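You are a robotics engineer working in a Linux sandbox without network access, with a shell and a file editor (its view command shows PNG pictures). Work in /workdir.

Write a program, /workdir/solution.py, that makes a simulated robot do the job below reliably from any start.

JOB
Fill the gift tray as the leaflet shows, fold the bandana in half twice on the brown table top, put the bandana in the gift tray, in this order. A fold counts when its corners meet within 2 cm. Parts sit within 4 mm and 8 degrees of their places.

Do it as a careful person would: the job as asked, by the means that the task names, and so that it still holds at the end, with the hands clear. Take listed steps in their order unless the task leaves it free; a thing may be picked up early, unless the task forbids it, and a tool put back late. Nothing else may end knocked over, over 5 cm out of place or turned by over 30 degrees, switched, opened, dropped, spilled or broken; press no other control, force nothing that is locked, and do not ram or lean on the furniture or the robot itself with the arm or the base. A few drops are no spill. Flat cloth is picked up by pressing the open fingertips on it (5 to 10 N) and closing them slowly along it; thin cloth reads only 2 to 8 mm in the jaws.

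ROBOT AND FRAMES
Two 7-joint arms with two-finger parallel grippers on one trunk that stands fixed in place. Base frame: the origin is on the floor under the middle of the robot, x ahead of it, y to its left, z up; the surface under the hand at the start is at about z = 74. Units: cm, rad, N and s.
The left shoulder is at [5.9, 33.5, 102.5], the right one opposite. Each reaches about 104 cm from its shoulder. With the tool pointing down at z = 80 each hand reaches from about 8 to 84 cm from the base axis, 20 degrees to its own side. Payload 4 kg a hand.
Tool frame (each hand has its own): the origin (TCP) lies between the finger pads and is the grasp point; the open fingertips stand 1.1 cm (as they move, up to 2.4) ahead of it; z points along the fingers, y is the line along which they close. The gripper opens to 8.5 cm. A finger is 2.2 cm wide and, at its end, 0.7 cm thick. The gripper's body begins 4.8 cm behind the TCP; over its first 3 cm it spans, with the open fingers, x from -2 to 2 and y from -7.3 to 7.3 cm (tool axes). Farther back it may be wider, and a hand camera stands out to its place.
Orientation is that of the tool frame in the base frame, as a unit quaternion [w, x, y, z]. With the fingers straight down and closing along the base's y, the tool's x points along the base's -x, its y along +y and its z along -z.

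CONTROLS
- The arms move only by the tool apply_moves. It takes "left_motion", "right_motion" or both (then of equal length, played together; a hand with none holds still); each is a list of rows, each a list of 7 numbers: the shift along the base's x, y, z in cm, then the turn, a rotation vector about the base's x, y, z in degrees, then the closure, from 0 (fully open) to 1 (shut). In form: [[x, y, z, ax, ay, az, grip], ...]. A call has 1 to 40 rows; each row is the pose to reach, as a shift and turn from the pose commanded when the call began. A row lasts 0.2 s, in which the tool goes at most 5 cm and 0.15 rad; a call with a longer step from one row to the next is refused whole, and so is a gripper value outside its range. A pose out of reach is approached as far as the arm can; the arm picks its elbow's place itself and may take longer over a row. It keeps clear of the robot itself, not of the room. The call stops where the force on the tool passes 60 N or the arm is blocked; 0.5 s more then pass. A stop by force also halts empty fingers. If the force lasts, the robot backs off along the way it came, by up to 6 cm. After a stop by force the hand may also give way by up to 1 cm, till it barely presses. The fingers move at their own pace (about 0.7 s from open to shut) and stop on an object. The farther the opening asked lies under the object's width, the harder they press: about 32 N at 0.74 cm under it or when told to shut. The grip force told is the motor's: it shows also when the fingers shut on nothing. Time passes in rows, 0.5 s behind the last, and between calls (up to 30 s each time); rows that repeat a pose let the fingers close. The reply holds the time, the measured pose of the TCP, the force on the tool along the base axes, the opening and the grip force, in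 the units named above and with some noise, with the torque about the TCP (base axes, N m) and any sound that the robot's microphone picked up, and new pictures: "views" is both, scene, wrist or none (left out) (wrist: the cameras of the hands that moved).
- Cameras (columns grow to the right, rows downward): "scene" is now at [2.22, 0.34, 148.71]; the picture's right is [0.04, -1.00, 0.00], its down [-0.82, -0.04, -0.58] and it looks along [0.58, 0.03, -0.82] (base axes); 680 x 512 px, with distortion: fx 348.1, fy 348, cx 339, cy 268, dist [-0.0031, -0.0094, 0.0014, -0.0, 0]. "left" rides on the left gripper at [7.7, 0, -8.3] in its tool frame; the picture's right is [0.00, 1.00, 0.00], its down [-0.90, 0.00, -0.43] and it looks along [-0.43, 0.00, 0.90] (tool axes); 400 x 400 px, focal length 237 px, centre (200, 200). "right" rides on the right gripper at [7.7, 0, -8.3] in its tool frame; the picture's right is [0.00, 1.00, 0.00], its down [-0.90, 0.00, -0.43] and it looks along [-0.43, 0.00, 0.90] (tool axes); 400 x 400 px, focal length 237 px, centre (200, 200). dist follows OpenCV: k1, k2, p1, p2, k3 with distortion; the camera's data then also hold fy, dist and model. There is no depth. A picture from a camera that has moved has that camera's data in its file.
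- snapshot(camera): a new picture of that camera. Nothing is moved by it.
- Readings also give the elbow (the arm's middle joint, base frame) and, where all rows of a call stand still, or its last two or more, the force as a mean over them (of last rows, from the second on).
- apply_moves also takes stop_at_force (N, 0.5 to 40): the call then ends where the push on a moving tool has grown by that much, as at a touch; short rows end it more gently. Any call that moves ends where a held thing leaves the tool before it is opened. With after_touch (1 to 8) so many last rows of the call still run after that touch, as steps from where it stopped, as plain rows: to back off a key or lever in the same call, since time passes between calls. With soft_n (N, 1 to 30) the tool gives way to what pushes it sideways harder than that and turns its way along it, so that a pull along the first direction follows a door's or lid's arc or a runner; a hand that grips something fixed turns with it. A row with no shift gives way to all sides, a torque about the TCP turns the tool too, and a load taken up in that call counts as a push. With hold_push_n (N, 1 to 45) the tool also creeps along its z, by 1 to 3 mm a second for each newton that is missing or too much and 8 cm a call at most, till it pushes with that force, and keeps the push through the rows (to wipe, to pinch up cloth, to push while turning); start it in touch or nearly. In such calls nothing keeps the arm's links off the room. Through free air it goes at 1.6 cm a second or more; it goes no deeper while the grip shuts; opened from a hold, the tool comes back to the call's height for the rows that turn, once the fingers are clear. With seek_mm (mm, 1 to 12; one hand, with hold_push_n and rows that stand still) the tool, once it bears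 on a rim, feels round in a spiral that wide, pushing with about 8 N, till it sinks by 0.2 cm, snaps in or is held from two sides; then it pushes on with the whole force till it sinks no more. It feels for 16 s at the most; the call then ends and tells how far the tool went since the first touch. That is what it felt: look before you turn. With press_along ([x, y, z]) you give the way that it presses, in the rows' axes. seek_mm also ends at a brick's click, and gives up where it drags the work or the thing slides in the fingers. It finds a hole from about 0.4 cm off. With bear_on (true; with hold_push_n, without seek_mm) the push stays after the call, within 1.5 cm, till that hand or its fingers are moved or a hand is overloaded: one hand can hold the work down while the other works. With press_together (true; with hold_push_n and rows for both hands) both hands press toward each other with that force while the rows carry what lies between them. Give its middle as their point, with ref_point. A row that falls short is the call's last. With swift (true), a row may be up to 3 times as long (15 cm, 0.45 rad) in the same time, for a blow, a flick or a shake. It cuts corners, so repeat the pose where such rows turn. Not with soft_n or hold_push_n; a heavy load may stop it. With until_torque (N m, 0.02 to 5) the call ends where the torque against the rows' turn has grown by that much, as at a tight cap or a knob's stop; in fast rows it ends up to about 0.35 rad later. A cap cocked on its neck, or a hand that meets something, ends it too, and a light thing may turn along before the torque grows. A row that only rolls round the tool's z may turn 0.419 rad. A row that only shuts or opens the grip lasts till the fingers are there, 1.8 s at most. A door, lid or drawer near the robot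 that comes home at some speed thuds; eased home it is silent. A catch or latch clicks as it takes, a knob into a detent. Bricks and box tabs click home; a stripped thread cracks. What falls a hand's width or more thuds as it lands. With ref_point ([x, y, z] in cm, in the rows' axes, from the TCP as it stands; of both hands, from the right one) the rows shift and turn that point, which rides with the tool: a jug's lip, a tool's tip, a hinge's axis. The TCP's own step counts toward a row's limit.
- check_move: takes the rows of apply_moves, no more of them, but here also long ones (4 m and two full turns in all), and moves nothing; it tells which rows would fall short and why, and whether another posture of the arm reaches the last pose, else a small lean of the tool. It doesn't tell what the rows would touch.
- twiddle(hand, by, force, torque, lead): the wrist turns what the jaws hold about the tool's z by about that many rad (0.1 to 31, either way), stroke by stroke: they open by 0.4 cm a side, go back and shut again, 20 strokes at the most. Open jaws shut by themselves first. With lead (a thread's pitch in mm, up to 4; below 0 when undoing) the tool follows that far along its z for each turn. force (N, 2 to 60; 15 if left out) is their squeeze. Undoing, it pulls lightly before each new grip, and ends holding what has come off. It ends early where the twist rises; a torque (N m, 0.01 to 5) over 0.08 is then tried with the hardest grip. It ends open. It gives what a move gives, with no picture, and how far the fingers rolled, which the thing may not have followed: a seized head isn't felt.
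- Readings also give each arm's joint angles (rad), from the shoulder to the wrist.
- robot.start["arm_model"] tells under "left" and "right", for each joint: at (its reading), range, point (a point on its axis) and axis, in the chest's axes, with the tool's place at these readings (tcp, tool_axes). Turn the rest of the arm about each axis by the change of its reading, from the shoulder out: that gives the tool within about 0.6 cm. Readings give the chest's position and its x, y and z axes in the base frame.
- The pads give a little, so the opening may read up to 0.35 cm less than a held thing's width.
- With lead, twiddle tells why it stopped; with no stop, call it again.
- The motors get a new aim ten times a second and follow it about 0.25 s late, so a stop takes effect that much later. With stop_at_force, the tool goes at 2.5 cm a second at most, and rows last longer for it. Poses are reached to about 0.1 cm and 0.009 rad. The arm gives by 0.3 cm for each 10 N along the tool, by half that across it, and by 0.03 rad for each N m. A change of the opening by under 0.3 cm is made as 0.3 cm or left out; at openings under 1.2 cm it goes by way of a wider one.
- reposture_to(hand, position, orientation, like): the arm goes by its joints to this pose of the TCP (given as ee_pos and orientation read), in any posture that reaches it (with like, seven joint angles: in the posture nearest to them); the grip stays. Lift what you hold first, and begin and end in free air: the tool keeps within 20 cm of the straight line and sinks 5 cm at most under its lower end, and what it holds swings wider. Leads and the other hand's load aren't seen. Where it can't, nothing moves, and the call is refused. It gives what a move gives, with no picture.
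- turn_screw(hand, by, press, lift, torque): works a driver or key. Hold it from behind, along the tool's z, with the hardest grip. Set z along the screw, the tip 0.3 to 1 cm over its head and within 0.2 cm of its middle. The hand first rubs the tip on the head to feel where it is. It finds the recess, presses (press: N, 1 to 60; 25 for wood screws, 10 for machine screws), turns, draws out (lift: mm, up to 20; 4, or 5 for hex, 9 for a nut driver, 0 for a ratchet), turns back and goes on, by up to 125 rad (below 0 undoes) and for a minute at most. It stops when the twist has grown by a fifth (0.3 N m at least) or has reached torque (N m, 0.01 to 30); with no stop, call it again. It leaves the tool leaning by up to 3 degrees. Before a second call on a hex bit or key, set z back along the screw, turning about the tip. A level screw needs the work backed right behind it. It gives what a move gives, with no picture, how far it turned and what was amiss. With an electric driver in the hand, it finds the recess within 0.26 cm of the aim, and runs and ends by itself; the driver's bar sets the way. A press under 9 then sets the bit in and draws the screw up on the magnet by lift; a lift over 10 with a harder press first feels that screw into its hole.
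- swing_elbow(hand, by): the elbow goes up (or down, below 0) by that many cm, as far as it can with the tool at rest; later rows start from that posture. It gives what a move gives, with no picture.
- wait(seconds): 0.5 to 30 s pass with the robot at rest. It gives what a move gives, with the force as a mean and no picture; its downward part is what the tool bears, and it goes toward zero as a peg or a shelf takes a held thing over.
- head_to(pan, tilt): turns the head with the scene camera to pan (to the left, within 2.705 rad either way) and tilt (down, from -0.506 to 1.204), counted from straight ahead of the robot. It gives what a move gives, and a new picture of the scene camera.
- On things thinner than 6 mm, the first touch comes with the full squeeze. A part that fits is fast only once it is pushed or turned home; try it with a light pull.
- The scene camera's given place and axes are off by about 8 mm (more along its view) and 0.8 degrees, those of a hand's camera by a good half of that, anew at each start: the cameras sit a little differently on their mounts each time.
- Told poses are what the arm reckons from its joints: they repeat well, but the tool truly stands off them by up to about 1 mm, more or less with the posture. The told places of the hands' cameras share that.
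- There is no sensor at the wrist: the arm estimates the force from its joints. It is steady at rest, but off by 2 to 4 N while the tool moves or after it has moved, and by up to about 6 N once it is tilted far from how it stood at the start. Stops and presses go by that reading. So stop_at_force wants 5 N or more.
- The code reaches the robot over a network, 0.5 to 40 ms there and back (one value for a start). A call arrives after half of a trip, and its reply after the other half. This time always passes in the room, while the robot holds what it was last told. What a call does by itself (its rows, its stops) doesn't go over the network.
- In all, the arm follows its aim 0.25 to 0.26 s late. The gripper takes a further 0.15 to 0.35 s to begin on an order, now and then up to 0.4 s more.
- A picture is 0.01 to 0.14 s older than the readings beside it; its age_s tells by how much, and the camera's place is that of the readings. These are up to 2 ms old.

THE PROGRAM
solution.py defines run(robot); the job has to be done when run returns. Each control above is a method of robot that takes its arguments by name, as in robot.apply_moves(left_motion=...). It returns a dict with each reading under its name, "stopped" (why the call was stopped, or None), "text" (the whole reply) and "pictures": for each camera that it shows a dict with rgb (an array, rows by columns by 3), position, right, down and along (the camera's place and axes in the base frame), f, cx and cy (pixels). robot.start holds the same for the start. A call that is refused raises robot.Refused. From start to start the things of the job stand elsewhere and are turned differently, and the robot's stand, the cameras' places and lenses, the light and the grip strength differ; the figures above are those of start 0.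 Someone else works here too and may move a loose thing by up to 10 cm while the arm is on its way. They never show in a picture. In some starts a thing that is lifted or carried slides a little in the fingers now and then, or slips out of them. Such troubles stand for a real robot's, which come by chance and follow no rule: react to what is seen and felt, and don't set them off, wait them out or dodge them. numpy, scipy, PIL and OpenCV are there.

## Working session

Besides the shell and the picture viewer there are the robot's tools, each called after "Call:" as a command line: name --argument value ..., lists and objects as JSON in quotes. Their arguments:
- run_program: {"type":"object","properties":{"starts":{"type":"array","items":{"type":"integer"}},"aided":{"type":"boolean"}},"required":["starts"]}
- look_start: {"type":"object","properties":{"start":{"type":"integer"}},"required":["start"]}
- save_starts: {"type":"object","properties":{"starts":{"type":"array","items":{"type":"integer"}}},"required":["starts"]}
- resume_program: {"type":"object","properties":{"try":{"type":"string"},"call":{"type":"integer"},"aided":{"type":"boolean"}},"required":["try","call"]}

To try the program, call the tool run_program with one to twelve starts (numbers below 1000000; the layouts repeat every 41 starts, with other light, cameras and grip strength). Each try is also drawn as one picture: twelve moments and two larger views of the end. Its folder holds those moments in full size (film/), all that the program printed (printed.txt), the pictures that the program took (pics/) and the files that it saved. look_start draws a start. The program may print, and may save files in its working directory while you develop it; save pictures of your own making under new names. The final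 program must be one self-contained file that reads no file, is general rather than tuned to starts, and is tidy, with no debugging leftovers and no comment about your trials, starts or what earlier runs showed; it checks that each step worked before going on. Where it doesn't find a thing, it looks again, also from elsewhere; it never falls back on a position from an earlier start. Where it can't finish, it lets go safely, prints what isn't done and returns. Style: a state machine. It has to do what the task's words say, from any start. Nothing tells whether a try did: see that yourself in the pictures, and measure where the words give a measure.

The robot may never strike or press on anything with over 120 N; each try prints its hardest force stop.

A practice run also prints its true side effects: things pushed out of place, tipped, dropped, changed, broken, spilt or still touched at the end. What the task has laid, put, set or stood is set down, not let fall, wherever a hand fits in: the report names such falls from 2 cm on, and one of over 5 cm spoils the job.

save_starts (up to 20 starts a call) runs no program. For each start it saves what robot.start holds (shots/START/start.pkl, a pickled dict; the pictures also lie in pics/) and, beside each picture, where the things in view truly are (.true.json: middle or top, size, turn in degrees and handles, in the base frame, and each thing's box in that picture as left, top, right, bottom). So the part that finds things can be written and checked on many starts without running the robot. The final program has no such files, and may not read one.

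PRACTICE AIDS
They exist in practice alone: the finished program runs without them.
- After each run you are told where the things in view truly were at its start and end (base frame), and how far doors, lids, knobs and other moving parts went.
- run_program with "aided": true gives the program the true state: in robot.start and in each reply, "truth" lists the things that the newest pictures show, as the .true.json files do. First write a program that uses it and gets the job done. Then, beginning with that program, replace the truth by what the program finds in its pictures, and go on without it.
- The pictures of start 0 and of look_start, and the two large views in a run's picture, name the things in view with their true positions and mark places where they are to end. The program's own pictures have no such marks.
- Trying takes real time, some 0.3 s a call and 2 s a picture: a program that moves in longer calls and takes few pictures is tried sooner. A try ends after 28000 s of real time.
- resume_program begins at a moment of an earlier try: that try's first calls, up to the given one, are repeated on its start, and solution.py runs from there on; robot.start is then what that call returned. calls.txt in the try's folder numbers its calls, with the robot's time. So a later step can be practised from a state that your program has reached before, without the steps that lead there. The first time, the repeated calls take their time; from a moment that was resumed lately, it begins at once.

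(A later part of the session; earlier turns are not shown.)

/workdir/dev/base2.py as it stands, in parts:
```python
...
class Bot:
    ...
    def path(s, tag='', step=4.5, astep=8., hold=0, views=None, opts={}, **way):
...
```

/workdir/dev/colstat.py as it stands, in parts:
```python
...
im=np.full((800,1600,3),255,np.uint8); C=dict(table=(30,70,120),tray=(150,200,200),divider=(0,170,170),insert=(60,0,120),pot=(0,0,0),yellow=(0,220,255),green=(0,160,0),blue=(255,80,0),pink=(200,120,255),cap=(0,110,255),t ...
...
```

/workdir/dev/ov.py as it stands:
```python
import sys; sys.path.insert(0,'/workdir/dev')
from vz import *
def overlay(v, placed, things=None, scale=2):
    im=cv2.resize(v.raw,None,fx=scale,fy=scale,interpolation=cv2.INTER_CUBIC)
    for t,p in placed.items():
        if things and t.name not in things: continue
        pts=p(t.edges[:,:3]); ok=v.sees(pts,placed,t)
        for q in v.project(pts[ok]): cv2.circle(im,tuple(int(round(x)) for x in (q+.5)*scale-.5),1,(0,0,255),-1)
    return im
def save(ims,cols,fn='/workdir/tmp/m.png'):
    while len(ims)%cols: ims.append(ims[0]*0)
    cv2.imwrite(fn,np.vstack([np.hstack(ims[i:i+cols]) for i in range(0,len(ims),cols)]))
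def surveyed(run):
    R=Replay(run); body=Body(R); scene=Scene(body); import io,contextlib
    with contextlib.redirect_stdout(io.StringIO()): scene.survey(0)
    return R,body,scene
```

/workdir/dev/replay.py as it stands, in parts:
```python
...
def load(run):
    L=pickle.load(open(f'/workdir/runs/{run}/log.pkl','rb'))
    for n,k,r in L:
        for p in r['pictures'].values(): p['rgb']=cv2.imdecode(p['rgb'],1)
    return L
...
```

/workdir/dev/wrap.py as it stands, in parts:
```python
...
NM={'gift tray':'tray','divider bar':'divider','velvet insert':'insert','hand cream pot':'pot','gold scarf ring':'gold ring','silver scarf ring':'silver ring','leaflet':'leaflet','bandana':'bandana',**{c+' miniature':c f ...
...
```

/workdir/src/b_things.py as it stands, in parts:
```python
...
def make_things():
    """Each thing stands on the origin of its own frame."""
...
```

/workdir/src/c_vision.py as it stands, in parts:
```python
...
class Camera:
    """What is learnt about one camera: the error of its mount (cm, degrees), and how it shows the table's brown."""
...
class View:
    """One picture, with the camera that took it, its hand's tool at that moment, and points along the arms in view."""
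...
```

```bash
cd /workdir; cat src/h_job.py; cat dev/wrap.py dev/e_job.py dev/off.py dev/rep.sh dev/build.sh
```

```text
# ---------------------------------------------------------------- the job

MOST_ATTEMPTS = 10                                  # at one state, for one part or fold


class Job:
    """The state machine. Each state does one step, checks it, and gives the state to go on with."""

    def __init__(self, robot):
        self.body = Body(robot)
        self.scene = Scene(self.body)
        self.handler = Handler(self.body, self.scene)
        self.folder = self.part = self.outline = None
        self.drawn = self.stowed = self.bedded = False
        self.visits, self.attempt = collections.Counter(), 0

    def run(self):
        state = self.survey
        while state:
            key = state.__name__, self.part, self.folder and self.folder.folds
            self.attempt = self.visits[key]
            self.visits[key] += 1
            print('STATE', key[0], self.part and self.part.name, self.attempt); keep_state(self, key[0])  #D
            try:
                self.scene.unwind()
                state = state() if self.attempt < MOST_ATTEMPTS else self.give_up()
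            except Exception as trouble:            # a step that failed, a refused call or a picture that makes no sense
                print(f'{key[0]}: {trouble}')
                print('!', key[0], self.part and self.part.name, str(trouble)[:90]); traceback.print_exc(file=sys.stdout)  #D
                state = self.recover if self.attempt < MOST_ATTEMPTS else None

    def waiting(self):
        """The parts that are not in their seats yet, in the leaflet's order."""
        return [self.scene.things[name] for name in PARTS if self.scene.things[name] not in self.scene.hosts]

    # ---- filling the tray

    def survey(self):
        self.scene.survey(self.attempt)
        self.folder = Folder(self.body, self.scene)
        return self.find_parts

    def find_parts(self):
        self.scene.locate(*self.waiting())
        return self.fetch_tray

    def fetch_tray(self):
        poses = self.handler.nearer_poses()
        if self.attempt > 3 or not any(map(self.handler.tray_way, poses)):
            return self.next_part
        self.handler.slide_tray(poses)
        self.scene.track_tray()
        return self.fetch_tray

    def next_part(self):
        self.part = next(iter(self.waiting()), None)
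        return self.take_part if self.part else self.check_tray

    def take_part(self):
        self.scene.locate(*self.waiting())
        plan = self.handler.choose(self.part)
        if not plan:
            return self.push_part
        if not self.handler.take(plan):
            return self.take_part
        self.handler.lift()
        return {'seat': self.seat_part, 'set down': self.set_part_down, 'turn over': self.turn_part_over}[plan.purpose]

    def push_part(self):
        """A part that can't be gripped where it lies is pushed to another place."""
        self.handler.push(self.part)
        return self.take_part

    def seat_part(self):
        return self.check_part if self.handler.seat() else self.set_part_down

    def set_part_down(self):
        self.handler.set_down()
        return self.take_part

    def turn_part_over(self):
        self.handler.turn_over()
        return self.take_part

    def check_part(self):
        """A part that doesn't show in its seat, not even after a new look at the whole tray, has to be sought."""
        scene, thing = self.scene, self.part
        if self.handler.sits(thing, self.handler.looks_at(thing)):
            return self.next_part
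        print('! not seated', thing.name)  #D
        scene.track_tray()
        if not self.handler.sits(thing, self.handler.looks_at(thing)):
            print('! not seated twice', thing.name)  #D
            scene.forget(thing, scene.placed[thing].p)
        return self.next_part

    def check_tray(self):
        """All parts have to show in their seats still, but for the ring that lies under the other."""
        view = self.scene.track_tray()
        for thing in [self.scene.things[name] for name in PARTS if name != 'gold ring']:
            if not self.handler.sits(thing, itertools.chain([view], self.handler.looks_at(thing))):
                print(f'the {thing.name} does not show in its seat')
                print('! unsure', thing.name)  #D
        off_centre = abs(self.handler.misfit(self.scene.insert)[0][0]) > .27
        return self.centre_insert if off_centre and self.attempt < 3 else self.check_bandana

    def centre_insert(self):
        print('! centre', self.handler.misfit(self.scene.insert)[0])  #D
        self.handler.centre_insert()
        return self.check_tray

    # ---- the bandana

    def check_bandana(self):
        """Tells from a picture how far the bandana has got."""
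        folder = self.folder
        self.outline = folder.outline()
        folds = self.outline.folds()
        probe('seen%s' % folds, folder.leading)  #D
        if folds == 2 and folder.overhang(self.outline) < 4 or self.stowed:
            return self.smooth_bandana
        if folds is None or folds > folder.folds:
            print('the bandana does not lie neatly')
            print('! untidy', np.sort(norm(np.roll(self.outline.corners, -1, 0) - self.outline.corners, axis=1)))  #D
            folds = folder.folds
        folder.folds = folds
        return (self.fold_once if self.drawn else self.draw_bandana, self.fold_again, self.turn_tray)[folds]

    def draw_bandana(self):
        self.folder.draw_smooth(self.outline)
        self.drawn = True
        return self.check_bandana

    def fold_once(self):
        self.folder.first_fold(self.outline, self.attempt)
        return self.check_bandana

    def fold_again(self):
        self.folder.second_fold(self.outline, self.attempt)
        return self.check_bandana

    def turn_tray(self):
        """Sees to it that the folded bandana can be drawn to a wall of its bed."""
        self.scene.track_tray()
        if self.folder.lanes(self.outline, self.scene.placed[self.scene.tray]):
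            return self.stow_bandana
        self.handler.slide_tray(pose for pose in self.handler.turned_poses()
                                if any(cost < 3 for cost, _, _ in self.folder.lanes(self.outline, pose)))
        return self.turn_tray

    def stow_bandana(self):
        self.stowed = self.folder.stow(self.outline)
        return self.check_bandana

    def smooth_bandana(self):
        self.scene.confirm(self.scene.tray, self.outline.view) or self.scene.track_tray()
        if self.attempt and self.folder.overhang(self.outline) < .4 * (self.attempt - 1):
            self.bedded = True
            return self.return_tray
        self.folder.smooth(self.outline)
        return self.check_bandana

    def return_tray(self):
        """A tray that the hand has moved goes back to its place."""
        home, pose = self.handler.tray_home, self.scene.placed[self.scene.tray]
        if home is None or norm(home.p - pose.p) < 3.5 and angle_between(home.R[:, 0], pose.R[:, 0]) < 20:
            return self.finish
        self.handler.slide_tray(home.shifted(short * level(pose.p - home.p)) for short in (0, 1.5, 3))
        self.scene.track_tray()
        return self.return_tray

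    # ---- ending, and getting over a step that failed

    def finish(self):
        self.scene.park('right')
        print('the tray is filled, and the folded bandana lies in it')

    def free_hands(self):
        body, scene, handler = self.body, self.scene, self.handler
        if handler.grip is not None or not scene.left_holds_part():
            handler.withdraw_left()
        if handler.grip is not None and body.holds('right'):
            scene.track_tray()
            handler.set_down()
        elif handler.grip is not None:
            scene.forget(handler.plan.thing, body.tool('right').p)
            handler.let_go(WIDE_OPEN / 2)
        elif scene.left_holds_part():
            return scene.park('right')
        elif self.folder:
            self.folder.put_down()
        scene.park(*HANDS)

    def recover(self):
        self.free_hands()
        if self.folder is None:
            return self.survey
        self.scene.track_tray()
        return self.find_parts if self.waiting() else self.return_tray if self.bedded else self.check_bandana

    def give_up(self):
        left = [f'seating the {thing.name}' for thing in self.waiting()]
        left += ['the first fold', 'the second fold'][self.folder.folds if self.folder else 0:]
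        left += ['putting the tray back' if self.bedded else 'laying the bandana in its bed']
        print('not done: ' + ', '.join(left))
        print('! GAVE UP', left[0])  #D
        if self.body.holds('right') or self.body.holds('left'):
            self.body.go({hand: [self.body.stance(hand).but(z=TABLE + 2.5)] for hand in HANDS if self.body.holds(hand)}, step=.5, stop_at_force=6)
        self.body.go({hand: [self.body.stance(hand).but(opening=min(self.body.width(hand) + 2, WIDE_OPEN))] for hand in HANDS})
        self.scene.park(*HANDS)


def run(robot):
    Job(robot).run()


# ---- development only
import pickle, time, traceback, sys
np.set_printoptions(precision=2, suppress=True, linewidth=200)
NM={'gift tray':'tray','divider bar':'divider','velvet insert':'insert','hand cream pot':'pot','gold scarf ring':'gold ring','silver scarf ring':'silver ring','leaflet':'leaflet','bandana':'bandana',**{c+' miniature':c for c in POCKET_X}}
class Logged:
    def __init__(s, robot):
        s.r=robot; s.log=[]; s.truth={}; s.start=robot.start; s.Refused=robot.Refused; s.n=0; s.f=open('calls.log','w'); s.keep('start',{},robot.start); s.t0=time.time()
    def keep(s,name,kw,rep):
        for t in rep.get('truth',[]):
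            if 'top' not in t: s.truth[NM.get(t['name'],t['name'])]=t
        r=dict(rep); r['pictures']={k:{**p,'rgb':cv2.imencode('.png',np.asarray(p['rgb']))[1]} for k,p in rep.get('pictures',{}).items()}
        s.log.append((name,kw,r))
    def __getattr__(s,name):
        def call(**kw):
            rep=getattr(s.r,name)(**kw); s.keep(name,kw,rep); s.n+=1
            line=f"{s.n} {name[:5]} t{rep.get('time_s',0):.1f} r{time.time()-s.t0:.0f} "+' '.join(f'{k}={v}' for k,v in kw.items() if 'motion' not in k)
            for h in HANDS:
                if h+'_motion' in kw and h+'_ee_pos' in rep: line+=f" {h[0]}[{len(kw[h+'_motion'])}] {np.array(rep[h+'_ee_pos'])} F{rep[h+'_force']} w{rep[h+'_gripper_width']} g{rep[h+'_grasp_force']} q{np.round(rep[h+'_joint angles'],1)[[2,5,6]]}"
            if name=='reposture_to': line=line[:30]+str(np.array(rep[kw['hand']+'_joint angles']))
            s.f.write(line+' '+str(rep.get('stopped') or '')[:90]+'\n'); s.f.flush()
            return rep
        return call
class Tee:
    def __init__(s,f): s.f=f; s.o=sys.stdout
    def write(s,t): s.f.write(t)
    def flush(s): s.f.flush()
def compare(scene,truth):
    for t,p in scene.placed.items():
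        if t.name in truth and t.name!='leaflet':
            u=truth[t.name]; per=360/len(t.spins)
            print('  err',t.name,(p.p[:2]-u['centre'][:2]),round((heading(p.R[:,0])-u['yaw']+per/2)%per-per/2,1) if per>20 else '')
def audit():
    T=LOG.truth
    try:
        fr=lambda n: frame(*T[n]['centre'],T[n]['yaw']); out=[]
        for n in PARTS:
            s=SEATS[n]; H={'divider':1.8,'insert':3.3,'pot':1.6,'gold ring':.7,'silver ring':.7}.get(n,2.5)
            host=frame(*T[s.host]['centre'][:2],TABLE+(.4 if s.host=='insert' else 0),T[s.host]['yaw']); e=(host@s.pose).inv(T[n]['centre'])-H*UP
            if norm(e)>.15 or n=='insert': out.append(n+' '+' '.join('%.2f'%x for x in e))
        c=np.array(T['bandana']['own_corners']); b=frame(*T['tray']['centre'][:2],TABLE,T['tray']['yaw']).inv(T['bandana']['centre'])
        print('! END',*out,'| cloth %.1f'%norm(c[:,None]-c[None],axis=2).max(),'at',fm(b[:2]-(0,BED_Y)),'top',T['bandana']['top_z'],'real %d'%(time.time()-LOG.t0))
    except KeyError: pass
_run=globals().get('run')
def run(robot):
    global LOG
    LOG=Logged(robot); out=sys.stdout; sys.stdout=Tee(LOG.f); end='ok'
    try: (globals().get('exp') or _run)(LOG)
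    except Exception: end=traceback.format_exc().strip().split('\n')[-1][-200:]; traceback.print_exc(file=sys.stdout)
    finally:
        audit()
        sys.stdout=out; pickle.dump(LOG.log,open('log.pkl','wb')); LOG.f.close()
        print(end[:100]); print('\n'.join(l for l in open('calls.log').read().split('\n') if l.startswith('! END') or l.startswith('! GAVE'))[-400:])
P={}
STATES={}
def keep_state(job,name):
    sc,F=job.scene,job.folder
    if F is None: return
    STATES[LOG.n]=dict(name=name,placed={t.name:(p.p,p.R) for t,p in sc.placed.items()},hosts={t.name:h.name for t,h in sc.hosts.items()},cams={n:(c.mount,c.calibrated,c.brown) for n,c in job.body.cameras.items()},
        scene={k:getattr(sc,k) for k in ('table','cloth_outline','cloth_middle','table_spots','home') if hasattr(sc,k)},folder=(F.place,F.leading,F.folds),job=(job.drawn,job.stowed),asked=dict(job.body.asked),truth=dict(LOG.truth)) if LOG.n not in STATES else STATES[LOG.n]
    pickle.dump(STATES,open('states.pkl','wb'))
def fm(v): return ' '.join('%.1f'%x for x in v)
def probe(tag,crease=0):
    """truth of the bandana's corners: along the heading from them to the cloth's middle"""
    if 'truth' not in LOG.start and 'bandana' not in LOG.truth: return
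    LOG.snapshot(camera='scene' if tag=='hang' else 'right'); t=LOG.truth['bandana']; c=np.array(t['own_corners']); d=norm(c[:,None]-c[None],axis=2)
    order=np.argsort(c[:,2]); w=[[r for _,_,r in LOG.log if 'left_gripper_width' in r][-1][h+'_gripper_width'] for h in HANDS]
    if d.max()>20:
        pairs=sorted([(d[i,j],i,j) for i in range(4) for j in range(i)])[:2]
        print('!',tag,'pairs',*['%.1f(%s)'%(x,fm(c[i]-c[j])) for x,i,j in pairs],'top',t['top_z'],*[x for x in w if x<2])
    else: q=(c-c.mean(0))@frame(yaw=crease+180).R; print('!',tag,'%.1f'%d.max(),'al',fm(q[:,0]),'sd',fm(q[:,1]),*(['z',fm(q[:,2])] if np.ptp(q[:,2])>.6 else []),'top',t['top_z'],*[x for x in w if x<2])
def moved(crease=None):
    global BEFORE
    if 'truth' not in LOG.start and 'bandana' not in LOG.truth: return
    LOG.snapshot(camera='right'); c=np.array(LOG.truth['bandana']['own_corners'])
    if crease is None: BEFORE=c; return
    r=[r for _,_,r in LOG.log if 'left_gripper_width' in r][-1]; w,x,y,z=r['right_orientation']; R=Rotation.from_quat([x,y,z,w]).as_matrix(); d=towards(crease.take[3])
    a,b=(BEFORE-crease.take[:3])@d,(c-crease.take[:3])@d
    print('! pinch at',fm(a),'in',fm(np.abs(a)-np.abs(b)),'tilt %.2f'%np.degrees(R[:,2]@d),'w',*[r[h+'_gripper_width'] for h in crease.hands])
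import os,json,fcntl
def next_job():
    with open('/workdir/tmp/queue.txt','r+') as f:
        fcntl.flock(f,fcntl.LOCK_EX); L=f.read().strip().split('\n'); f.seek(0); f.truncate(); f.write('\n'.join(L[1:]))
    print('! job',L[0]); return L[0]
def setup(robot):
    global J,body,scene,RB
    if 'arm_model' not in robot.start: robot.start={**robot.start,'arm_model':pickle.load(open('/workdir/shots/0/start.pkl','rb'))['arm_model']}
    RB=robot; J=Job(robot); body,scene=J.body,J.scene
    for h in HANDS: body.asked[h]=0 if body.holds(h) else min(8.5,body.width(h))
def old(s):
    global F
    st=pickle.load(open(f'/workdir/tmp/state_{s}.pkl','rb'))
    for n,(m,c,b) in st['cams'].items(): k=body.cameras[n]; k.mount,k.calibrated,k.brown=m,c,b
    scene.placed[scene.leaflet]=Frame(*st['leaflet']); t=st['truth']['gift tray']; scene.placed[scene.tray]=frame(*t['centre'][:2],TABLE,t['yaw'])
    scene.cloth_middle=at_height(st['cloth'][:,0].mean(0),TABLE); lp=scene.placed[scene.leaflet].p
    scene.table=np.array(st['table']); scene.table=scene.table if scene.table.shape==(2,2) else np.array([scene.table[:,0].min(0),np.maximum(scene.table[:,0].max(0),lp[:2])])
    for n in PARTS: h=scene.things[SEATS[n].host]; scene.placed[scene.things[n]]=scene.placed[h]@SEATS[n].pose; scene.hosts[scene.things[n]]=h
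    RB.truth={**{NM.get(k,k):v for k,v in st['truth'].items()},**RB.truth}
    F=J.folder=Folder(body,scene)
def state(run,call):
    global F
    st=pickle.load(open(f'/workdir/runs/{run}/states.pkl','rb'))[call]; T=scene.things
    for n,(m,c,b) in st['cams'].items(): k=body.cameras[n]; k.mount,k.calibrated,k.brown=m,c,b
    scene.placed={T[n]:Frame(*p) for n,p in st['placed'].items()}; scene.hosts={T[a]:T[b] for a,b in st['hosts'].items()}; scene.__dict__.update(st['scene'])
    F=J.folder=Folder(body,scene); F.place,F.leading,F.folds=st['folder']; J.drawn,J.stowed=st['job']; body.asked.update(st['asked']); RB.truth={**st['truth'],**RB.truth}
def go(first='check_bandana',until=None,**kw):
    P.update(kw)
    if until:
        def stop(): return None
        setattr(J,until,stop)
    J.survey,keep=getattr(J,first),J.survey
    J.run()
def exp(robot):
    setup(robot); exec(next_job(),globals())
def pinches(*settings):
    """pinch, look, undo, draw a little, again"""
    F.draw_smooth(F.outline()); body.can_go_together=lambda w:True
    def finish(crease,held,least):
        body.view('left'); rows={}
        for h in HANDS:
            way=[crease.ways([crease.take],w)[h][0] for w in np.linspace(0,crease.opening+1,5)]
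            rows[h]=[body.arms[h].braced(s,6) for s in way[:1]*2+way+way[-1:]]+[way[-1].but(by=k*UP) for k in (.5,3,6,9)]
        body.send(rows,{}); scene.park('left'); F.place=at_height(crease.take,TABLE); return True
    F.finish=finish; F.__dict__['_sp']=Crease.spread; Crease.spread=lambda s,b:None
    for kw in settings:
        P.update(kw); print('!',kw); F.first_fold(F.outline(),0)
def side(p,back=17):
    """left camera watches the stow"""
    global probe,moved
    for lean,hd in ((62,-30),(55,-35),(62,-45),(50,-45),(55,-55),(45,-60)):
        s=Stance(vec(*p),hd+180,lean*towards(hd)); s=s.but(by=-back*s.tool.R[:,2])
        if body.can_go('left',scene.way(body.stance('left'),s)) and body.can_go_together({'left':scene.way(body.stance('left'),s)}): break
    print('! side',lean,hd); scene.travel('left',s); p0,m0=probe,moved
    def probe(tag,c=0):
        p0(tag,c)
        if tag=='hang': LOG.snapshot(camera='left')
    def moved(c=None):
        m0(c); LOG.snapshot(camera='left')
    carry=F.carry
    def carry2(crease,w,*a,**k):
        if len(w)>4 and w[0][2]<80:
            carry(crease,w[:3],*a,**k); LOG.snapshot(camera='left'); carry(crease,w[2:-1],*a,**k); LOG.snapshot(camera='left'); return carry(crease,w[-2:],*a,**k)
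        carry(crease,w,*a,**k)
    F.carry=carry2
def st(run,call,watch=None,**kw):
    state(run,call)
    if watch:
        o=F.outline(); side(watch); F.outline=lambda f=F.outline,L=[o]: L.pop() if L else f()
    go(until='smooth_bandana',**kw)
def topple(name,k):
    H=J.handler; t=scene.things[name]
    holds=H.holds
    def fallen_holds(thing):
        keep=scene.placed[thing]; scene.placed[thing]=keep@thing.rests[1]; out=list(holds(thing)); scene.placed[thing]=keep; return out
    H.holds=fallen_holds
    goals=[(frame(*s[:2],TABLE,yaw)@t.rests[k],0) for s in sorted(scene.table_spots,key=lambda s:abs(norm((s-H.arm.shoulder)[:2])-60)-scene.clearance(np.array([s+r*towards(a)+2*UP for r in (0,4,8) for a in range(0,360,45)]),t)*3)[:6] for yaw in range(0,360,30)]
    plan=H.devise(t,goals); H.holds=holds; assert H.take(plan); H.lift(); above=H.stance_for(plan.goal.shifted(2.5*UP)); scene.travel('right',above); H.touch_down(plan.goal); scene.placed[t]=plan.goal; H.let_go(plan.width+SLACK)
    scene.forget(t,plan.goal.p); print('! toppled',name,plan.goal.p,plan.goal.R[:,2])
def lay_flat(name,times=1):
    """test only: an upright long part is rolled through the left hand and set down lying"""
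    global upright
    H=J.handler; t=scene.things[name]; first=scene.placed[t]; keep=upright; upright=lambda pose:False
    for k in range(times):
        plan=H.devise(t,[(scene.placed[t],0)]); assert H.take(plan); H.lift(); H.turn_over()
    upright=keep; pose=scene.placed[t]; plan=H.devise(t,[(pose,0)]); assert H.take(plan); H.lift()
    mid=t.solids[0].mid; best=None
    for yaw in (heading(first.R[:,0]),heading(first.R[:,0])+180):
        R=frame(yaw=yaw-heading(pose.R[:,0])).R@pose.R; g=Frame(at_height(first.p,0)-R@mid,R); g=g.shifted((TABLE-g(t.points)[:,2].min())*UP); plan.goal=g
        above=H.stance_for(g.shifted(2.5*UP))
        if body.can_go('right',scene.way(body.stance('right'),above)): break
    scene.travel('right',above); H.touch_down(plan.goal); H.let_go(plan.width+SLACK); scene.forget(t,first.p); scene.park('right'); print('! laid flat',name,plan.goal.p,plan.goal.R[2])
def only(name):
    """stop once this part is checked"""
    chk=J.check_part
    def check_part():
        r=chk(); return None if scene.things[name] in scene.hosts else r
    J.check_part=check_part; go('find_parts')
# offline harness: solution.py namespace + replay of a run's log
import sys,os; sys.path.insert(0,'/workdir/dev')
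from replay import *
os.makedirs('/workdir/tmp/rp',exist_ok=True); os.chdir('/workdir/tmp/rp')
exec(compile(open('/workdir/solution.py').read(),'/workdir/solution.py','exec'),globals())
def begin(run):
    global LOG
    LOG=Logged(Replay(run)); setup(LOG)
# anomalies and probes of runs
for d in /workdir/runs/$1*; do echo "== $(basename $d) $(grep -E '^[0-9]+ ' $d/calls.log | tail -1 | cut -d' ' -f1-4)"; grep '^!' $d/calls.log | grep -vE '^! (sym|crease|draw|pinch at|hang|laid|seen0)' | cut -c3-130; done
cd /workdir; cat src/*.py dev/wrap.py "$@" > solution.py; python3 -m py_compile solution.py
```

```bash
cd /workdir; cut -c1-220 runs/121_start212/calls.log | head -120
```

```text
STATE survey None 0
1 repos t7.4 r10 hand=left pos[-0.42  0.34  0.85  1.71 -0.27  1.22  0.3 ] 
2 repos t14.3 r18 hand=right p[-0.42  0.33  0.85  1.72 -0.26  1.21  0.29] 
3 head_ t15.3 r21 pan=-0.1 tilt=0.95 
4 snaps t0.0 r22 camera=scene 
  found insert 0.96 312 0.8 [ 63.39 -14.3   74.  ] 92.9 [ 0. -0.  1.]
  found insert 0.96 385 1.0 [ 63.35 -14.34  74.  ] -87.3 [-0. -0.  1.]
  found divider 0.96 142 0.99 [ 71.04 -10.26  74.  ] 94.7 [ 0. -0.  1.]
  found tray 0.96 67 0.39 [ 90.07 -38.5   74.  ] -72.4 [-0. -0.  1.]
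  found tray 0.88 32 0.18 [ 94.14 -85.    74.  ] 164.3 [-0. -0.  1.]
  found tray 0.93 60 0.34 [108.93 -20.02  74.  ] -104.4 [-0. -0.  1.]
5 head_ t18.4 r30 pan=-0.45 tilt=0.85 
6 snaps t0.0 r32 camera=scene 
  found tray 0.97 97 0.55 [ 74.53 -41.74  74.  ] -86.3 [-0.  0.  1.]
  leaflet 0.6153297 (array([ 55.5, -45.5,  74. ]), np.float64(-86.0))
7 apply t22.1 r36  r[12] [ 61.14 -40.18  97.28] F[2.0, -1.3, 1.3] w8.51 g0.1 q[0.4 0.5 0.2] 
8 snaps t0.0 r37 camera=right 
9 apply t26.3 r42  r[17] [ 60.3  -17.31 102.05] F[2.2, 0.0, 1.0] w8.51 g0.0 q[ 0.7  1.5 -1.5] 
10 snaps t0.0 r43 camera=right 
11 apply t30.2 r47  r[17] [ 61.01 -15.11  87.77] F[1.7, 1.9, 0.4] w8.51 g0.1 q[ 0.4  0.9 -0.4] 
12 snaps t0.0 r48 camera=right 
13 apply t36.0 r54  r[26] [ 63.38 -14.35  88.  ] F[0.9, 0.1, 1.5] w8.51 g0.0 q[-0.   1.2  1.2] 
14 snaps t0.0 r56 camera=right 
15 apply t39.1 r60  r[13] [ 60.29  -6.31 101.96] F[1.4, -0.2, 1.4] w8.51 g0.1 q[-0.2  1.6  1.7] 
16 snaps t0.0 r61 camera=right 
  found insert 0.94 302 0.98 [ 65.19 -14.91  74.  ] -86.4 [0. 0. 1.]
  found insert 0.94 155 0.54 [ 65.2  -14.91  74.  ] 93.6 [-0. -0.  1.]
  found divider 0.97 129 0.94 [ 72.97 -10.71  74.  ] 95.7 [-0. -0.  1.]
  found insert 0.95 311 0.98 [ 65.75 -14.78  74.  ] -86.6 [ 0. -0.  1.]
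  found insert 0.95 139 0.45 [ 65.74 -14.78  74.01] 93.4 [-0. -0.  1.]
  found divider 0.96 102 0.97 [ 73.59 -10.51  74.  ] 95.4 [ 0. -0.  1.]
  found insert 0.98 285 0.92 [ 65.81 -13.99  74.  ] -86.3 [-0. -0.  1.]
  found insert 0.98 159 0.5 [ 65.81 -13.99  74.  ] 93.6 [ 0. -0.  1.]
  found divider 0.99 68 0.97 [73.67 -9.65 74.  ] 95.0 [ 0. -0.  1.]
  found insert 0.88 206 0.55 [ 65.33 -12.74  74.  ] 93.3 [-0.  0.  1.]
  found insert 0.88 359 0.97 [ 65.4  -13.62  73.99] -86.5 [-0.  0.  1.]
  found divider 0.97 134 0.95 [73.14 -9.42 74.  ] 95.1 [ 0. -0.  1.]
mount [-0.25  0.02  0.1  -0.88 -0.18  0.13] [('insert', (np.int64(1285), np.float64(0.979420731707317))), ('tray', (np.int64(84), np.float64(0.5714285714285714))), ('divider', (np.int64(415), np.float64(0.960648148148148
ribs 0.82904834
  found blue 0.73 182 0.94 [ 51.27 -20.28  74.01] -172.9 [-0.  0.  1.]
  found pink 0.65 291 0.96 [ 55.04 -16.66  74.01] -98.3 [-0.  0.  1.]
  found yellow 0.47 115 0.49 [65.18  3.05 74.  ] -173.3 [ 0. -0.  1.]
  found pot 0.99 200 0.98 [53.28 -7.19 74.01] -38.3 [0. 0. 1.]
  found gold ring 0.9 153 1.0 [65.17  3.45 74.01] -65.7 [-0.  0.  1.]
  found silver ring 0.84 99 1.0 [86.9  -4.78 74.  ] 10.4 [0. 0. 1.]
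mount [-0.25  0.01  0.1  -0.88 -0.17  0.13]
STATE find_parts None 0
17 apply t55.0 r103  r[20] [ 50.18 -11.05 100.09] F[0.3, 0.1, 0.2] w8.51 g0.0 q[ 0.4  1.1 -0.8] 
18 apply t57.5 r107  r[10] [ 68.66 -10.6   99.52] F[2.3, 1.1, 1.1] w8.51 g0.0 q[ 0.5  1.4 -1.2] 
19 snaps t0.0 r107 camera=right 
  found yellow 0.5 80 0.98 [ 85.3  -10.17  74.  ] -179.4 [-0.  0.  1.]
20 apply t60.6 r111  r[12] [ 68.61 -10.5   99.63] F[1.2, -1.6, 2.0] w8.51 g0.0 q[ 0.5  1.4 -1.2] 
21 snaps t0.0 r112 camera=right 
22 apply t66.2 r118  r[25] [ 52.68  -9.11 100.01] F[0.7, -0.1, 2.1] w8.51 g0.0 q[-0.1  1.3  1.2] 
23 apply t67.2 r120  r[2] [ 52.89  -9.06 100.02] F[1.7, 0.3, 1.5] w8.51 g0.1 q[-0.1  1.3  1.4] 
24 snaps t0.0 r121 camera=right 
  found green 0.4 11 0.18 [33.93 -0.16 74.  ] 125.8 [-0.  0.  1.]
25 apply t70.6 r125  r[13] [ 59.93 -33.1   96.48] F[1.2, 0.2, -0.3] w8.51 g0.1 q[0.2 0.4 1. ] 
26 snaps t0.0 r126 camera=right 
  found green 0.41 10 0.12 [33.73 -1.22 74.  ] 10.2 [-0.  0.  1.]
27 apply t76.1 r134  r[22] [ 52.85 -32.95  99.99] F[0.9, -1.3, 1.4] w8.51 g0.2 q[ 0.6  1.3 -1.2] 
28 snaps t0.0 r135 camera=right 
29 apply t81.0 r141  r[21] [62.54  1.19 98.81] F[2.0, 0.7, 0.9] w8.51 g0.0 q[-0.1  1.2  0.6] 
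30 apply t82.8 r143  r[6] [65.7   9.74 98.38] F[-0.3, -0.4, 1.0] w8.51 g0.1 q[-0.3  1.2  1.3] 
31 snaps t0.0 r144 camera=right 
32 apply t87.4 r149  r[20] [49.72 11.77 99.69] F[2.3, -1.2, -0.3] w8.51 g0.1 q[ 0.2  1.2 -1.3] 
33 snaps t0.0 r149 camera=right 
34 apply t92.4 r155  r[21] [ 68.63 -55.49  99.47] F[2.7, -0.5, 2.5] w8.51 g0.0 q[ 0.6  1.4 -1.2] 
35 snaps t0.0 r156 camera=right 
36 apply t98.3 r162  r[26] [ 52.85 -56.98 100.02] F[1.4, -1.2, 1.0] w8.51 g0.1 q[0.1 1.3 1.4] 
37 snaps t0.0 r163 camera=right 
find_parts: the green is nowhere to be seen
! find_parts None the green is nowhere to be seen
Traceback (most recent call last):
  File "solution.py", line 2163, in run
    state = state() if self.attempt < MOST_ATTEMPTS else self.give_up()
            ~~~~~^^
  File "solution.py", line 2181, in find_parts
    self.scene.locate(*self.waiting())
    ~~~~~~~~~~~~~~~~~^^^^^^^^^^^^^^^^^
  File "solution.py", line 1019, in locate
    self.seek(thing)
    ~~~~~~~~~^^^^^^^
  File "solution.py", line 1031, in seek
    raise Trouble(f'the {thing.name} is nowhere to be seen')
<run_path>.Trouble: the green is nowhere to be seen
STATE recover None 0
38 apply t99.9 r165  l[1] [ 26.02  67.98 100.02] F[0.7, 0.5, 0.5] w2.44 g0.0 q[0.9 1.2 0.3] r[1] [ 52.87 -57.   100.08] F[1.7, 0.2, 1.1] w2.37 g0.1 q[0.1 1.3 1.4] 
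39 repos t100.6 r166 hand=left[-0.42  0.34  0.85  1.71 -0.27  1.22  0.3 ] 
40 apply t101.5 r167  r[2] [ 48.68 -57.29 100.08] F[0.5, -0.5, -0.5] w2.37 g0.0 q[0.1 1.3 1.5] 
41 repos t105.6 r172 hand=righ[-0.41  0.34  0.86  1.72 -0.27  1.22  0.3 ] 
recover: there is no place to look from
! recover None there is no place to look from
Traceback (most recent call last):
  File "solution.py", line 2163, in run
    state = state() if self.attempt < MOST_ATTEMPTS else self.give_up()
            ~~~~~^^
  File "solution.py", line 2335, in recover
    self.scene.track_tray()
    ~~~~~~~~~~~~~~~~~~~~~^^
  File "solution.py", line 1036, in track_tray
    view = self.look(self.placed[self.tray].p, height, yaw)
  File "solution.py", line 932, in look
    raise Trouble('there is no place to look from')
<run_path>.Trouble: there is no place to look from
STATE recover None 1
42 apply t106.4 r174  l[1] [ 26.    68.   100.01] F[1.0, 0.7, -1.1] w2.44 g0.1 q[0.9 1.2 0.3] r[1] [ 25.99 -67.98 100.  ] F[2.1, -0.5, 1.6] w2.37 g0.0 q[0.9 1.2 0.3] 
43 repos t107.1 r175 hand=left[-0.42  0.34  0.85  1.71 -0.27  1.22  0.3 ] 
44 repos t107.8 r176 hand=righ[-0.41  0.34  0.86  1.72 -0.27  1.22  0.3 ] 
recover: there is no place to look from
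! recover None there is no place to look from
Traceback (most recent call last):
  File "solution.py", line 2163, in run
    state = state() if self.attempt < MOST_ATTEMPTS else self.give_up()
            ~~~~~^^
  File "solution.py", line 2335, in recover
    self.scene.track_tray()
    ~~~~~~~~~~~~~~~~~~~~~^^
  File "solution.py", line 1036, in track_tray
    view = self.look(self.placed[self.tray].p, height, yaw)
```

```bash
cd /workdir; ls runs/121_start212 runs/121_start212/pics | head -50; cat dev/snaps.py; cat tmp/sv.py tmp/ov.py tmp/t6.py; ls shots | wc -l; ls shots | tr '\n' ' '
```

```text
runs/121_start212:
calls.log
calls.txt
film
film.png
log.pkl
pics
printed.txt
solution.py
states.pkl

runs/121_start212/pics:
000_left.json
000_left.png
000_right.json
000_right.png
000_scene.json
000_scene.png
005_scene.json
005_scene.png
006_scene.json
006_scene.png
007_scene.json
007_scene.png
008_scene.json
008_scene.png
010_right.json
010_right.png
013_right.json
013_right.png
015_right.json
015_right.png
018_right.json
018_right.png
020_right.json
020_right.png
024_right.json
024_right.png
027_right.json
027_right.png
031_right.json
031_right.png
033_right.json
033_right.png
036_right.json
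036_right.png
040_right.json
040_right.png
042_right.json
042_right.png
import sys,os; sys.path.insert(0,'/workdir/dev')
from replay import *
run=sys.argv[1]; L=load(run); cols=int(sys.argv[2]); sc=float(sys.argv[3]); ims=[]
a,b=(int(x) for x in sys.argv[4].split(':')) if len(sys.argv)>4 else (0,9999)
for i,(n,k,r) in enumerate(L):
    if n=='snapshot' and a<=i<b:
        for p in r['pictures'].values():
            im=cv2.resize(p['rgb'][:,:,::-1],(int(400*sc),int(400*sc)),interpolation=cv2.INTER_AREA if sc<1 else cv2.INTER_CUBIC); cv2.putText(im,str(i),(5,15),0,.5,(255,255,255),1); ims.append(im)
while len(ims)%cols: ims.append(ims[0]*0)
cv2.imwrite('/workdir/tmp/m.png',np.vstack([np.hstack(ims[i:i+cols]) for i in range(0,len(ims),cols)]))
import sys,glob; sys.path.insert(0,'/workdir/dev')
from off import *
import off,io,contextlib
for run in sys.argv[1:]:
    off.LOG=Logged(Replay(run)); J=Job(off.LOG); b=io.StringIO(); t0=time.time()
    with contextlib.redirect_stdout(b):
        try: J.scene.survey(0)
        except Exception as e: print('!',repr(e))
    T=off.LOG.truth; out=[]
    for t,p in J.scene.placed.items():
        if t.name in ('tray','divider','insert','pot'): out.append('%s %s %.1f'%(t.name,p.p[:2]-T[t.name]['centre'][:2],(heading(p.R[:,0])-T[t.name]['yaw']+90)%180-90 if t.name!='pot' else 0))
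    import re
    print(run,len(J.scene.placed),*out,re.findall(r'float64\((\d\.\d\d?)',b.getvalue()),[l for l in b.getvalue().split('\n') if l[:1]=='!'],'%.0fs'%(time.time()-t0))
import sys,glob; sys.path.insert(0,'/workdir/dev')
from off import *
import off,io,contextlib
seen=set()
for d in sorted(glob.glob('/workdir/runs/*/log.pkl'))[::-1]:
    run=d.split('/')[-2]
    if os.path.getsize(d)<3e6 or run[:3]<'012': continue
    L=pickle.load(open(d,'rb'))
    if not any(n=='head_to' for n,k,r in L[:5]) or run[4:] in seen: continue
    seen.add(run[4:]); off.LOG=Logged(Replay(run)); J=Job(off.LOG); b=io.StringIO(); J.scene.park=lambda *h:[off.LOG.reposture_to(hand=x) for x in ()]
    i=[i for i,(n,k,r) in enumerate(L) if k.get('camera')=='scene'][0]; last={}
    for _,_,r in off.LOG.r.L[:i+1]: last.update(r)
    J.body.reading=last
    if 'truth' not in last: continue
    T={NM.get(t['name']):t for t in last['truth'] if 'centre' in t}; v=View(last['pictures']['scene'],Camera(),limbs=np.vstack([J.body.limbs(h) for h in HANDS])); out=[]
    with contextlib.redirect_stdout(b):
        for n in ('insert','divider','tray'): J.scene.find(J.scene.things[n],[v])
    for t,p in J.scene.placed.items(): out.append('%s %s %.0f'%(t.name,np.round(p.p[:2]-T[t.name]['centre'][:2],1),(heading(p.R[:,0])-T[t.name]['yaw']+90)%180-90))
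    print(run,*out,[l[13:32] for l in b.getvalue().split('\n') if 'tray' in l])
import sys; sys.path.insert(0,'/workdir/dev')
from off import *
def view(L,i,st):
    r=L[i][2]; h=L[i][1]['camera']; j=max(k for k in range(i+1) if h+'_ee_pos' in L[k][2]); q=L[j][2]; w,x,y,z=q[h+'_orientation']
    c=Camera(); c.mount,c.calibrated,c.brown=st['cams'][h]
    return View(r['pictures'][h],c,Frame(q[h+'_ee_pos'],Rotation.from_quat([x,y,z,w]).as_matrix()),q[h+'_gripper_width'])
def tru(L,i,n): return [t for t in L[i][2]['truth'] if NM.get(t['name'])==n and 'centre' in t][0]
def overlay(v,placed,things,k=3):
    im=cv2.resize(np.clip(v.rgb,0,255).astype(np.uint8)[:,:,::-1],None,fx=k,fy=k,interpolation=cv2.INTER_CUBIC).copy()
    for t in things:
        m=Match(v,t,placed,1)
        if m.count:
            for p,q,w in zip(v.project(placed[t](m.points)),m.pixels,m.weights):
                cv2.circle(im,tuple(np.round((p+.5)*k-.5).astype(int).tolist()),2,(0,255,0) if w>.2 and norm(p-q)<1.3 else (0,0,255),-1)
    return im
if __name__=='__main__':
    run=sys.argv[1]; L=load(run); S=pickle.load(open(f'/workdir/runs/{run}/states.pkl','rb')); T=make_things(); ims=[]
    for i in map(int,sys.argv[2:]):
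        st=S[max(k for k in S if k<=i)]; v=view(L,i,st); t,d=tru(L,i,'tray'),tru(L,i,'divider')
        placed={T['tray']:Frame(*st['placed']['tray']),T['divider']:frame(*d['centre'][:2],d['centre'][2]-1.8,d['yaw'])}
        placed[T['tray']].p[:2]=t['centre'][:2]
        r=fit([v],placed,{T['tray']:(placed[T['tray']],freedom((.3,.3,.05),(.1,.1,2))),T['divider']:(placed[T['divider']],freedom((.2,.2,.04),(.4,.4,1)))})
        print(i,st['cams']['right'][0],list(r.values()),'tray',placed[T['tray']].p,round(heading(placed[T['tray']].R[:,0]),2),t['centre'],t['yaw'],'div',placed[T['divider']].p,round(heading(placed[T['divider']].R[:,0]),2),d['centre'],d['yaw'],d['tilt'])
        ims.append(overlay(v,placed,list(placed),2))
    cv2.imwrite('/workdir/tmp/m.png',np.hstack(ims[:2]))
40
0 1 10 11 12 13 14 15 16 17 18 19 2 20 21 22 23 24 25 26 27 28 29 3 30 31 32 33 34 35 36 37 38 39 4 5 6 7 8 9 
```

View /workdir/runs/121_start212/pics/006_scene.png

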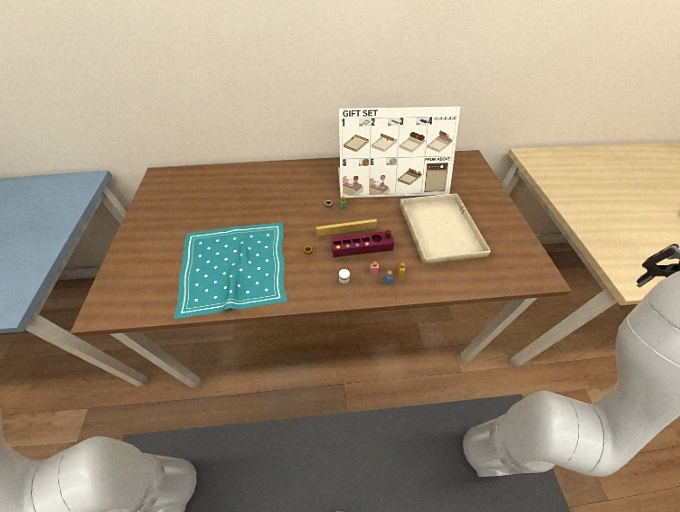

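```bash
cd /workdir; cat dev/replay.py; python3 dev/snaps.py 121_start212 4 1 4:38
```

```text
import sys,os,pickle,cv2,numpy as np
class Done(Exception): pass
def load(run):
    L=pickle.load(open(f'/workdir/runs/{run}/log.pkl','rb'))
    for n,k,r in L:
        for p in r['pictures'].values(): p['rgb']=cv2.imdecode(p['rgb'],1)
    return L
class Replay:
    class Refused(Exception): pass
    def __init__(s,run): s.L=load(run); s.start=s.L[0][2]; s.i=0
    def __getattr__(s,name):
        def call(**kw):
            s.i+=1
            while s.i<len(s.L) and s.L[s.i][0]!=name and name=='snapshot': s.i+=1
            if s.i>=len(s.L): raise Done()
            if s.L[s.i][0]!=name: s.i-=1
            return s.L[s.i][2]
        return call
if __name__=='__main__':
    os.makedirs('/workdir/tmp/rp',exist_ok=True); os.chdir('/workdir/tmp/rp')
    G={}; exec(compile(open('/workdir/solution.py').read(),'/workdir/solution.py','exec'),G)
    for r in sys.argv[1:]:
        G['run'](Replay(r)); print('==',r); print(''.join(l for l in open('calls.log') if not l[0].isdigit()))
```

View /workdir/tmp/m.png

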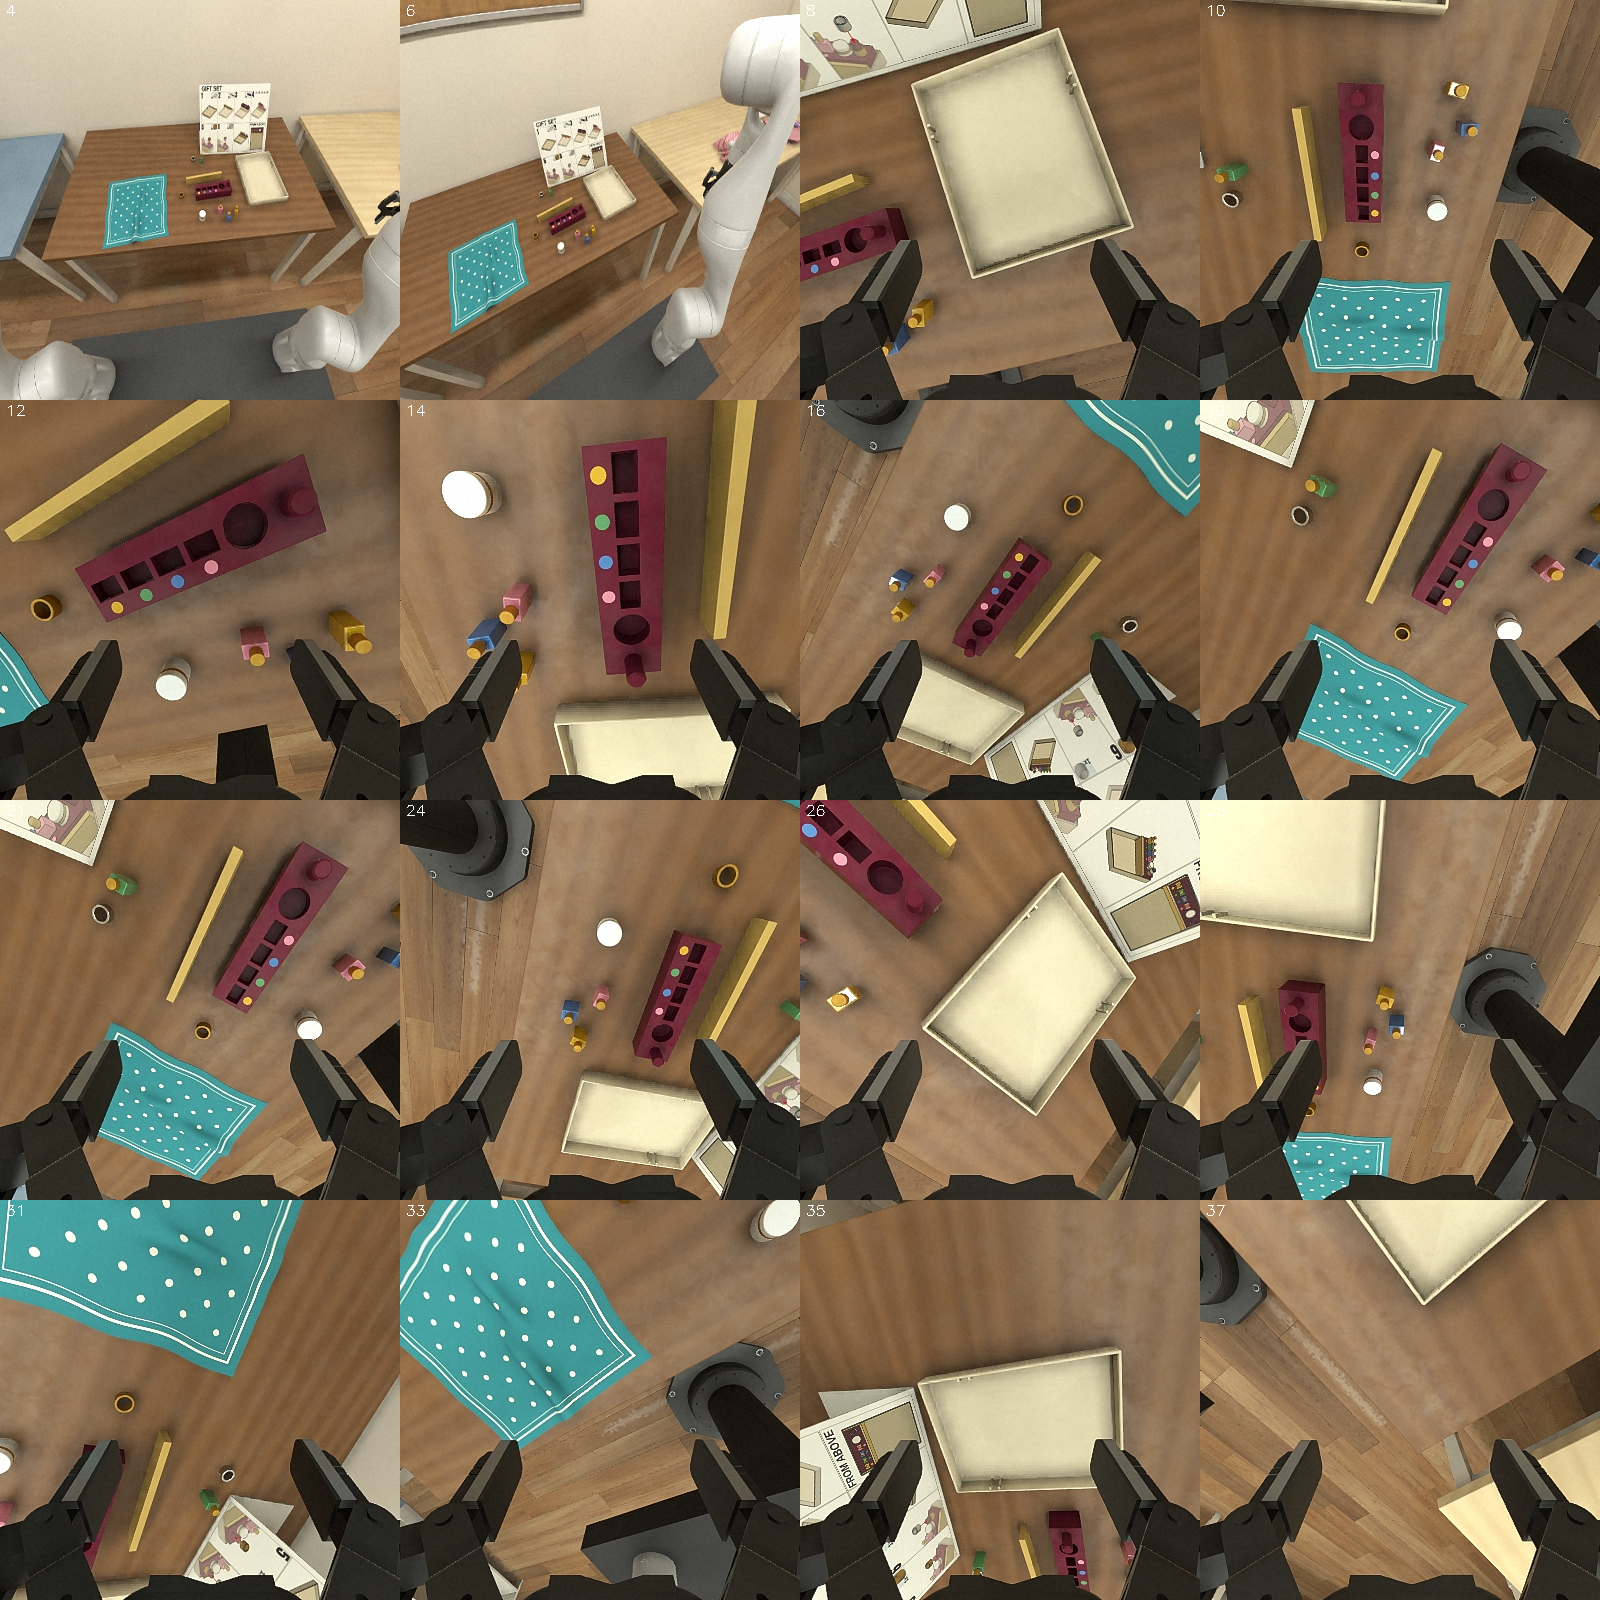

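```bash
cd /workdir; cat > tmp/o1.py <<'E'
import sys; sys.path.insert(0,'/workdir/dev'); sys.path.insert(0,'/workdir/tmp')
from off import *
from t6 import overlay
run=sys.argv[1]; L=load(run); T=make_things(); ims=[]
for i in map(int,sys.argv[2:]):
    r=L[i][2]; v=View(r['pictures']['scene'],Camera())
    tr={NM.get(t['name']):t for t in r['truth'] if 'centre' in t}
    print({k:(t['centre'],t['yaw']) for k,t in tr.items() if k in('tray','leaflet')})
    c=v.colour; im=np.clip(v.rgb,0,255).astype(np.uint8)[:,:,::-1].copy()
    m=np.zeros_like(im); m[c['brown']]=(0,60,120); m[c['pale']]=(255,255,255); m[c['gold']]=(0,220,220); m[c['green']]=(0,255,0); m[c['teal']]=(160,160,0)
    ims.append(np.hstack([im[60:340],m[60:340]])); print(v.camera.brown)
cv2.imwrite('/workdir/tmp/m.png',np.vstack(ims))
E
python3 tmp/o1.py 121_start212 4 6
```

```text
{'tray': ([71.5, -43.1, 75.5], -87.0)}
[4.94 4.62 4.22]
{'tray': ([71.5, -43.1, 75.5], -87.0)}
[4.93 4.61 4.21]
```

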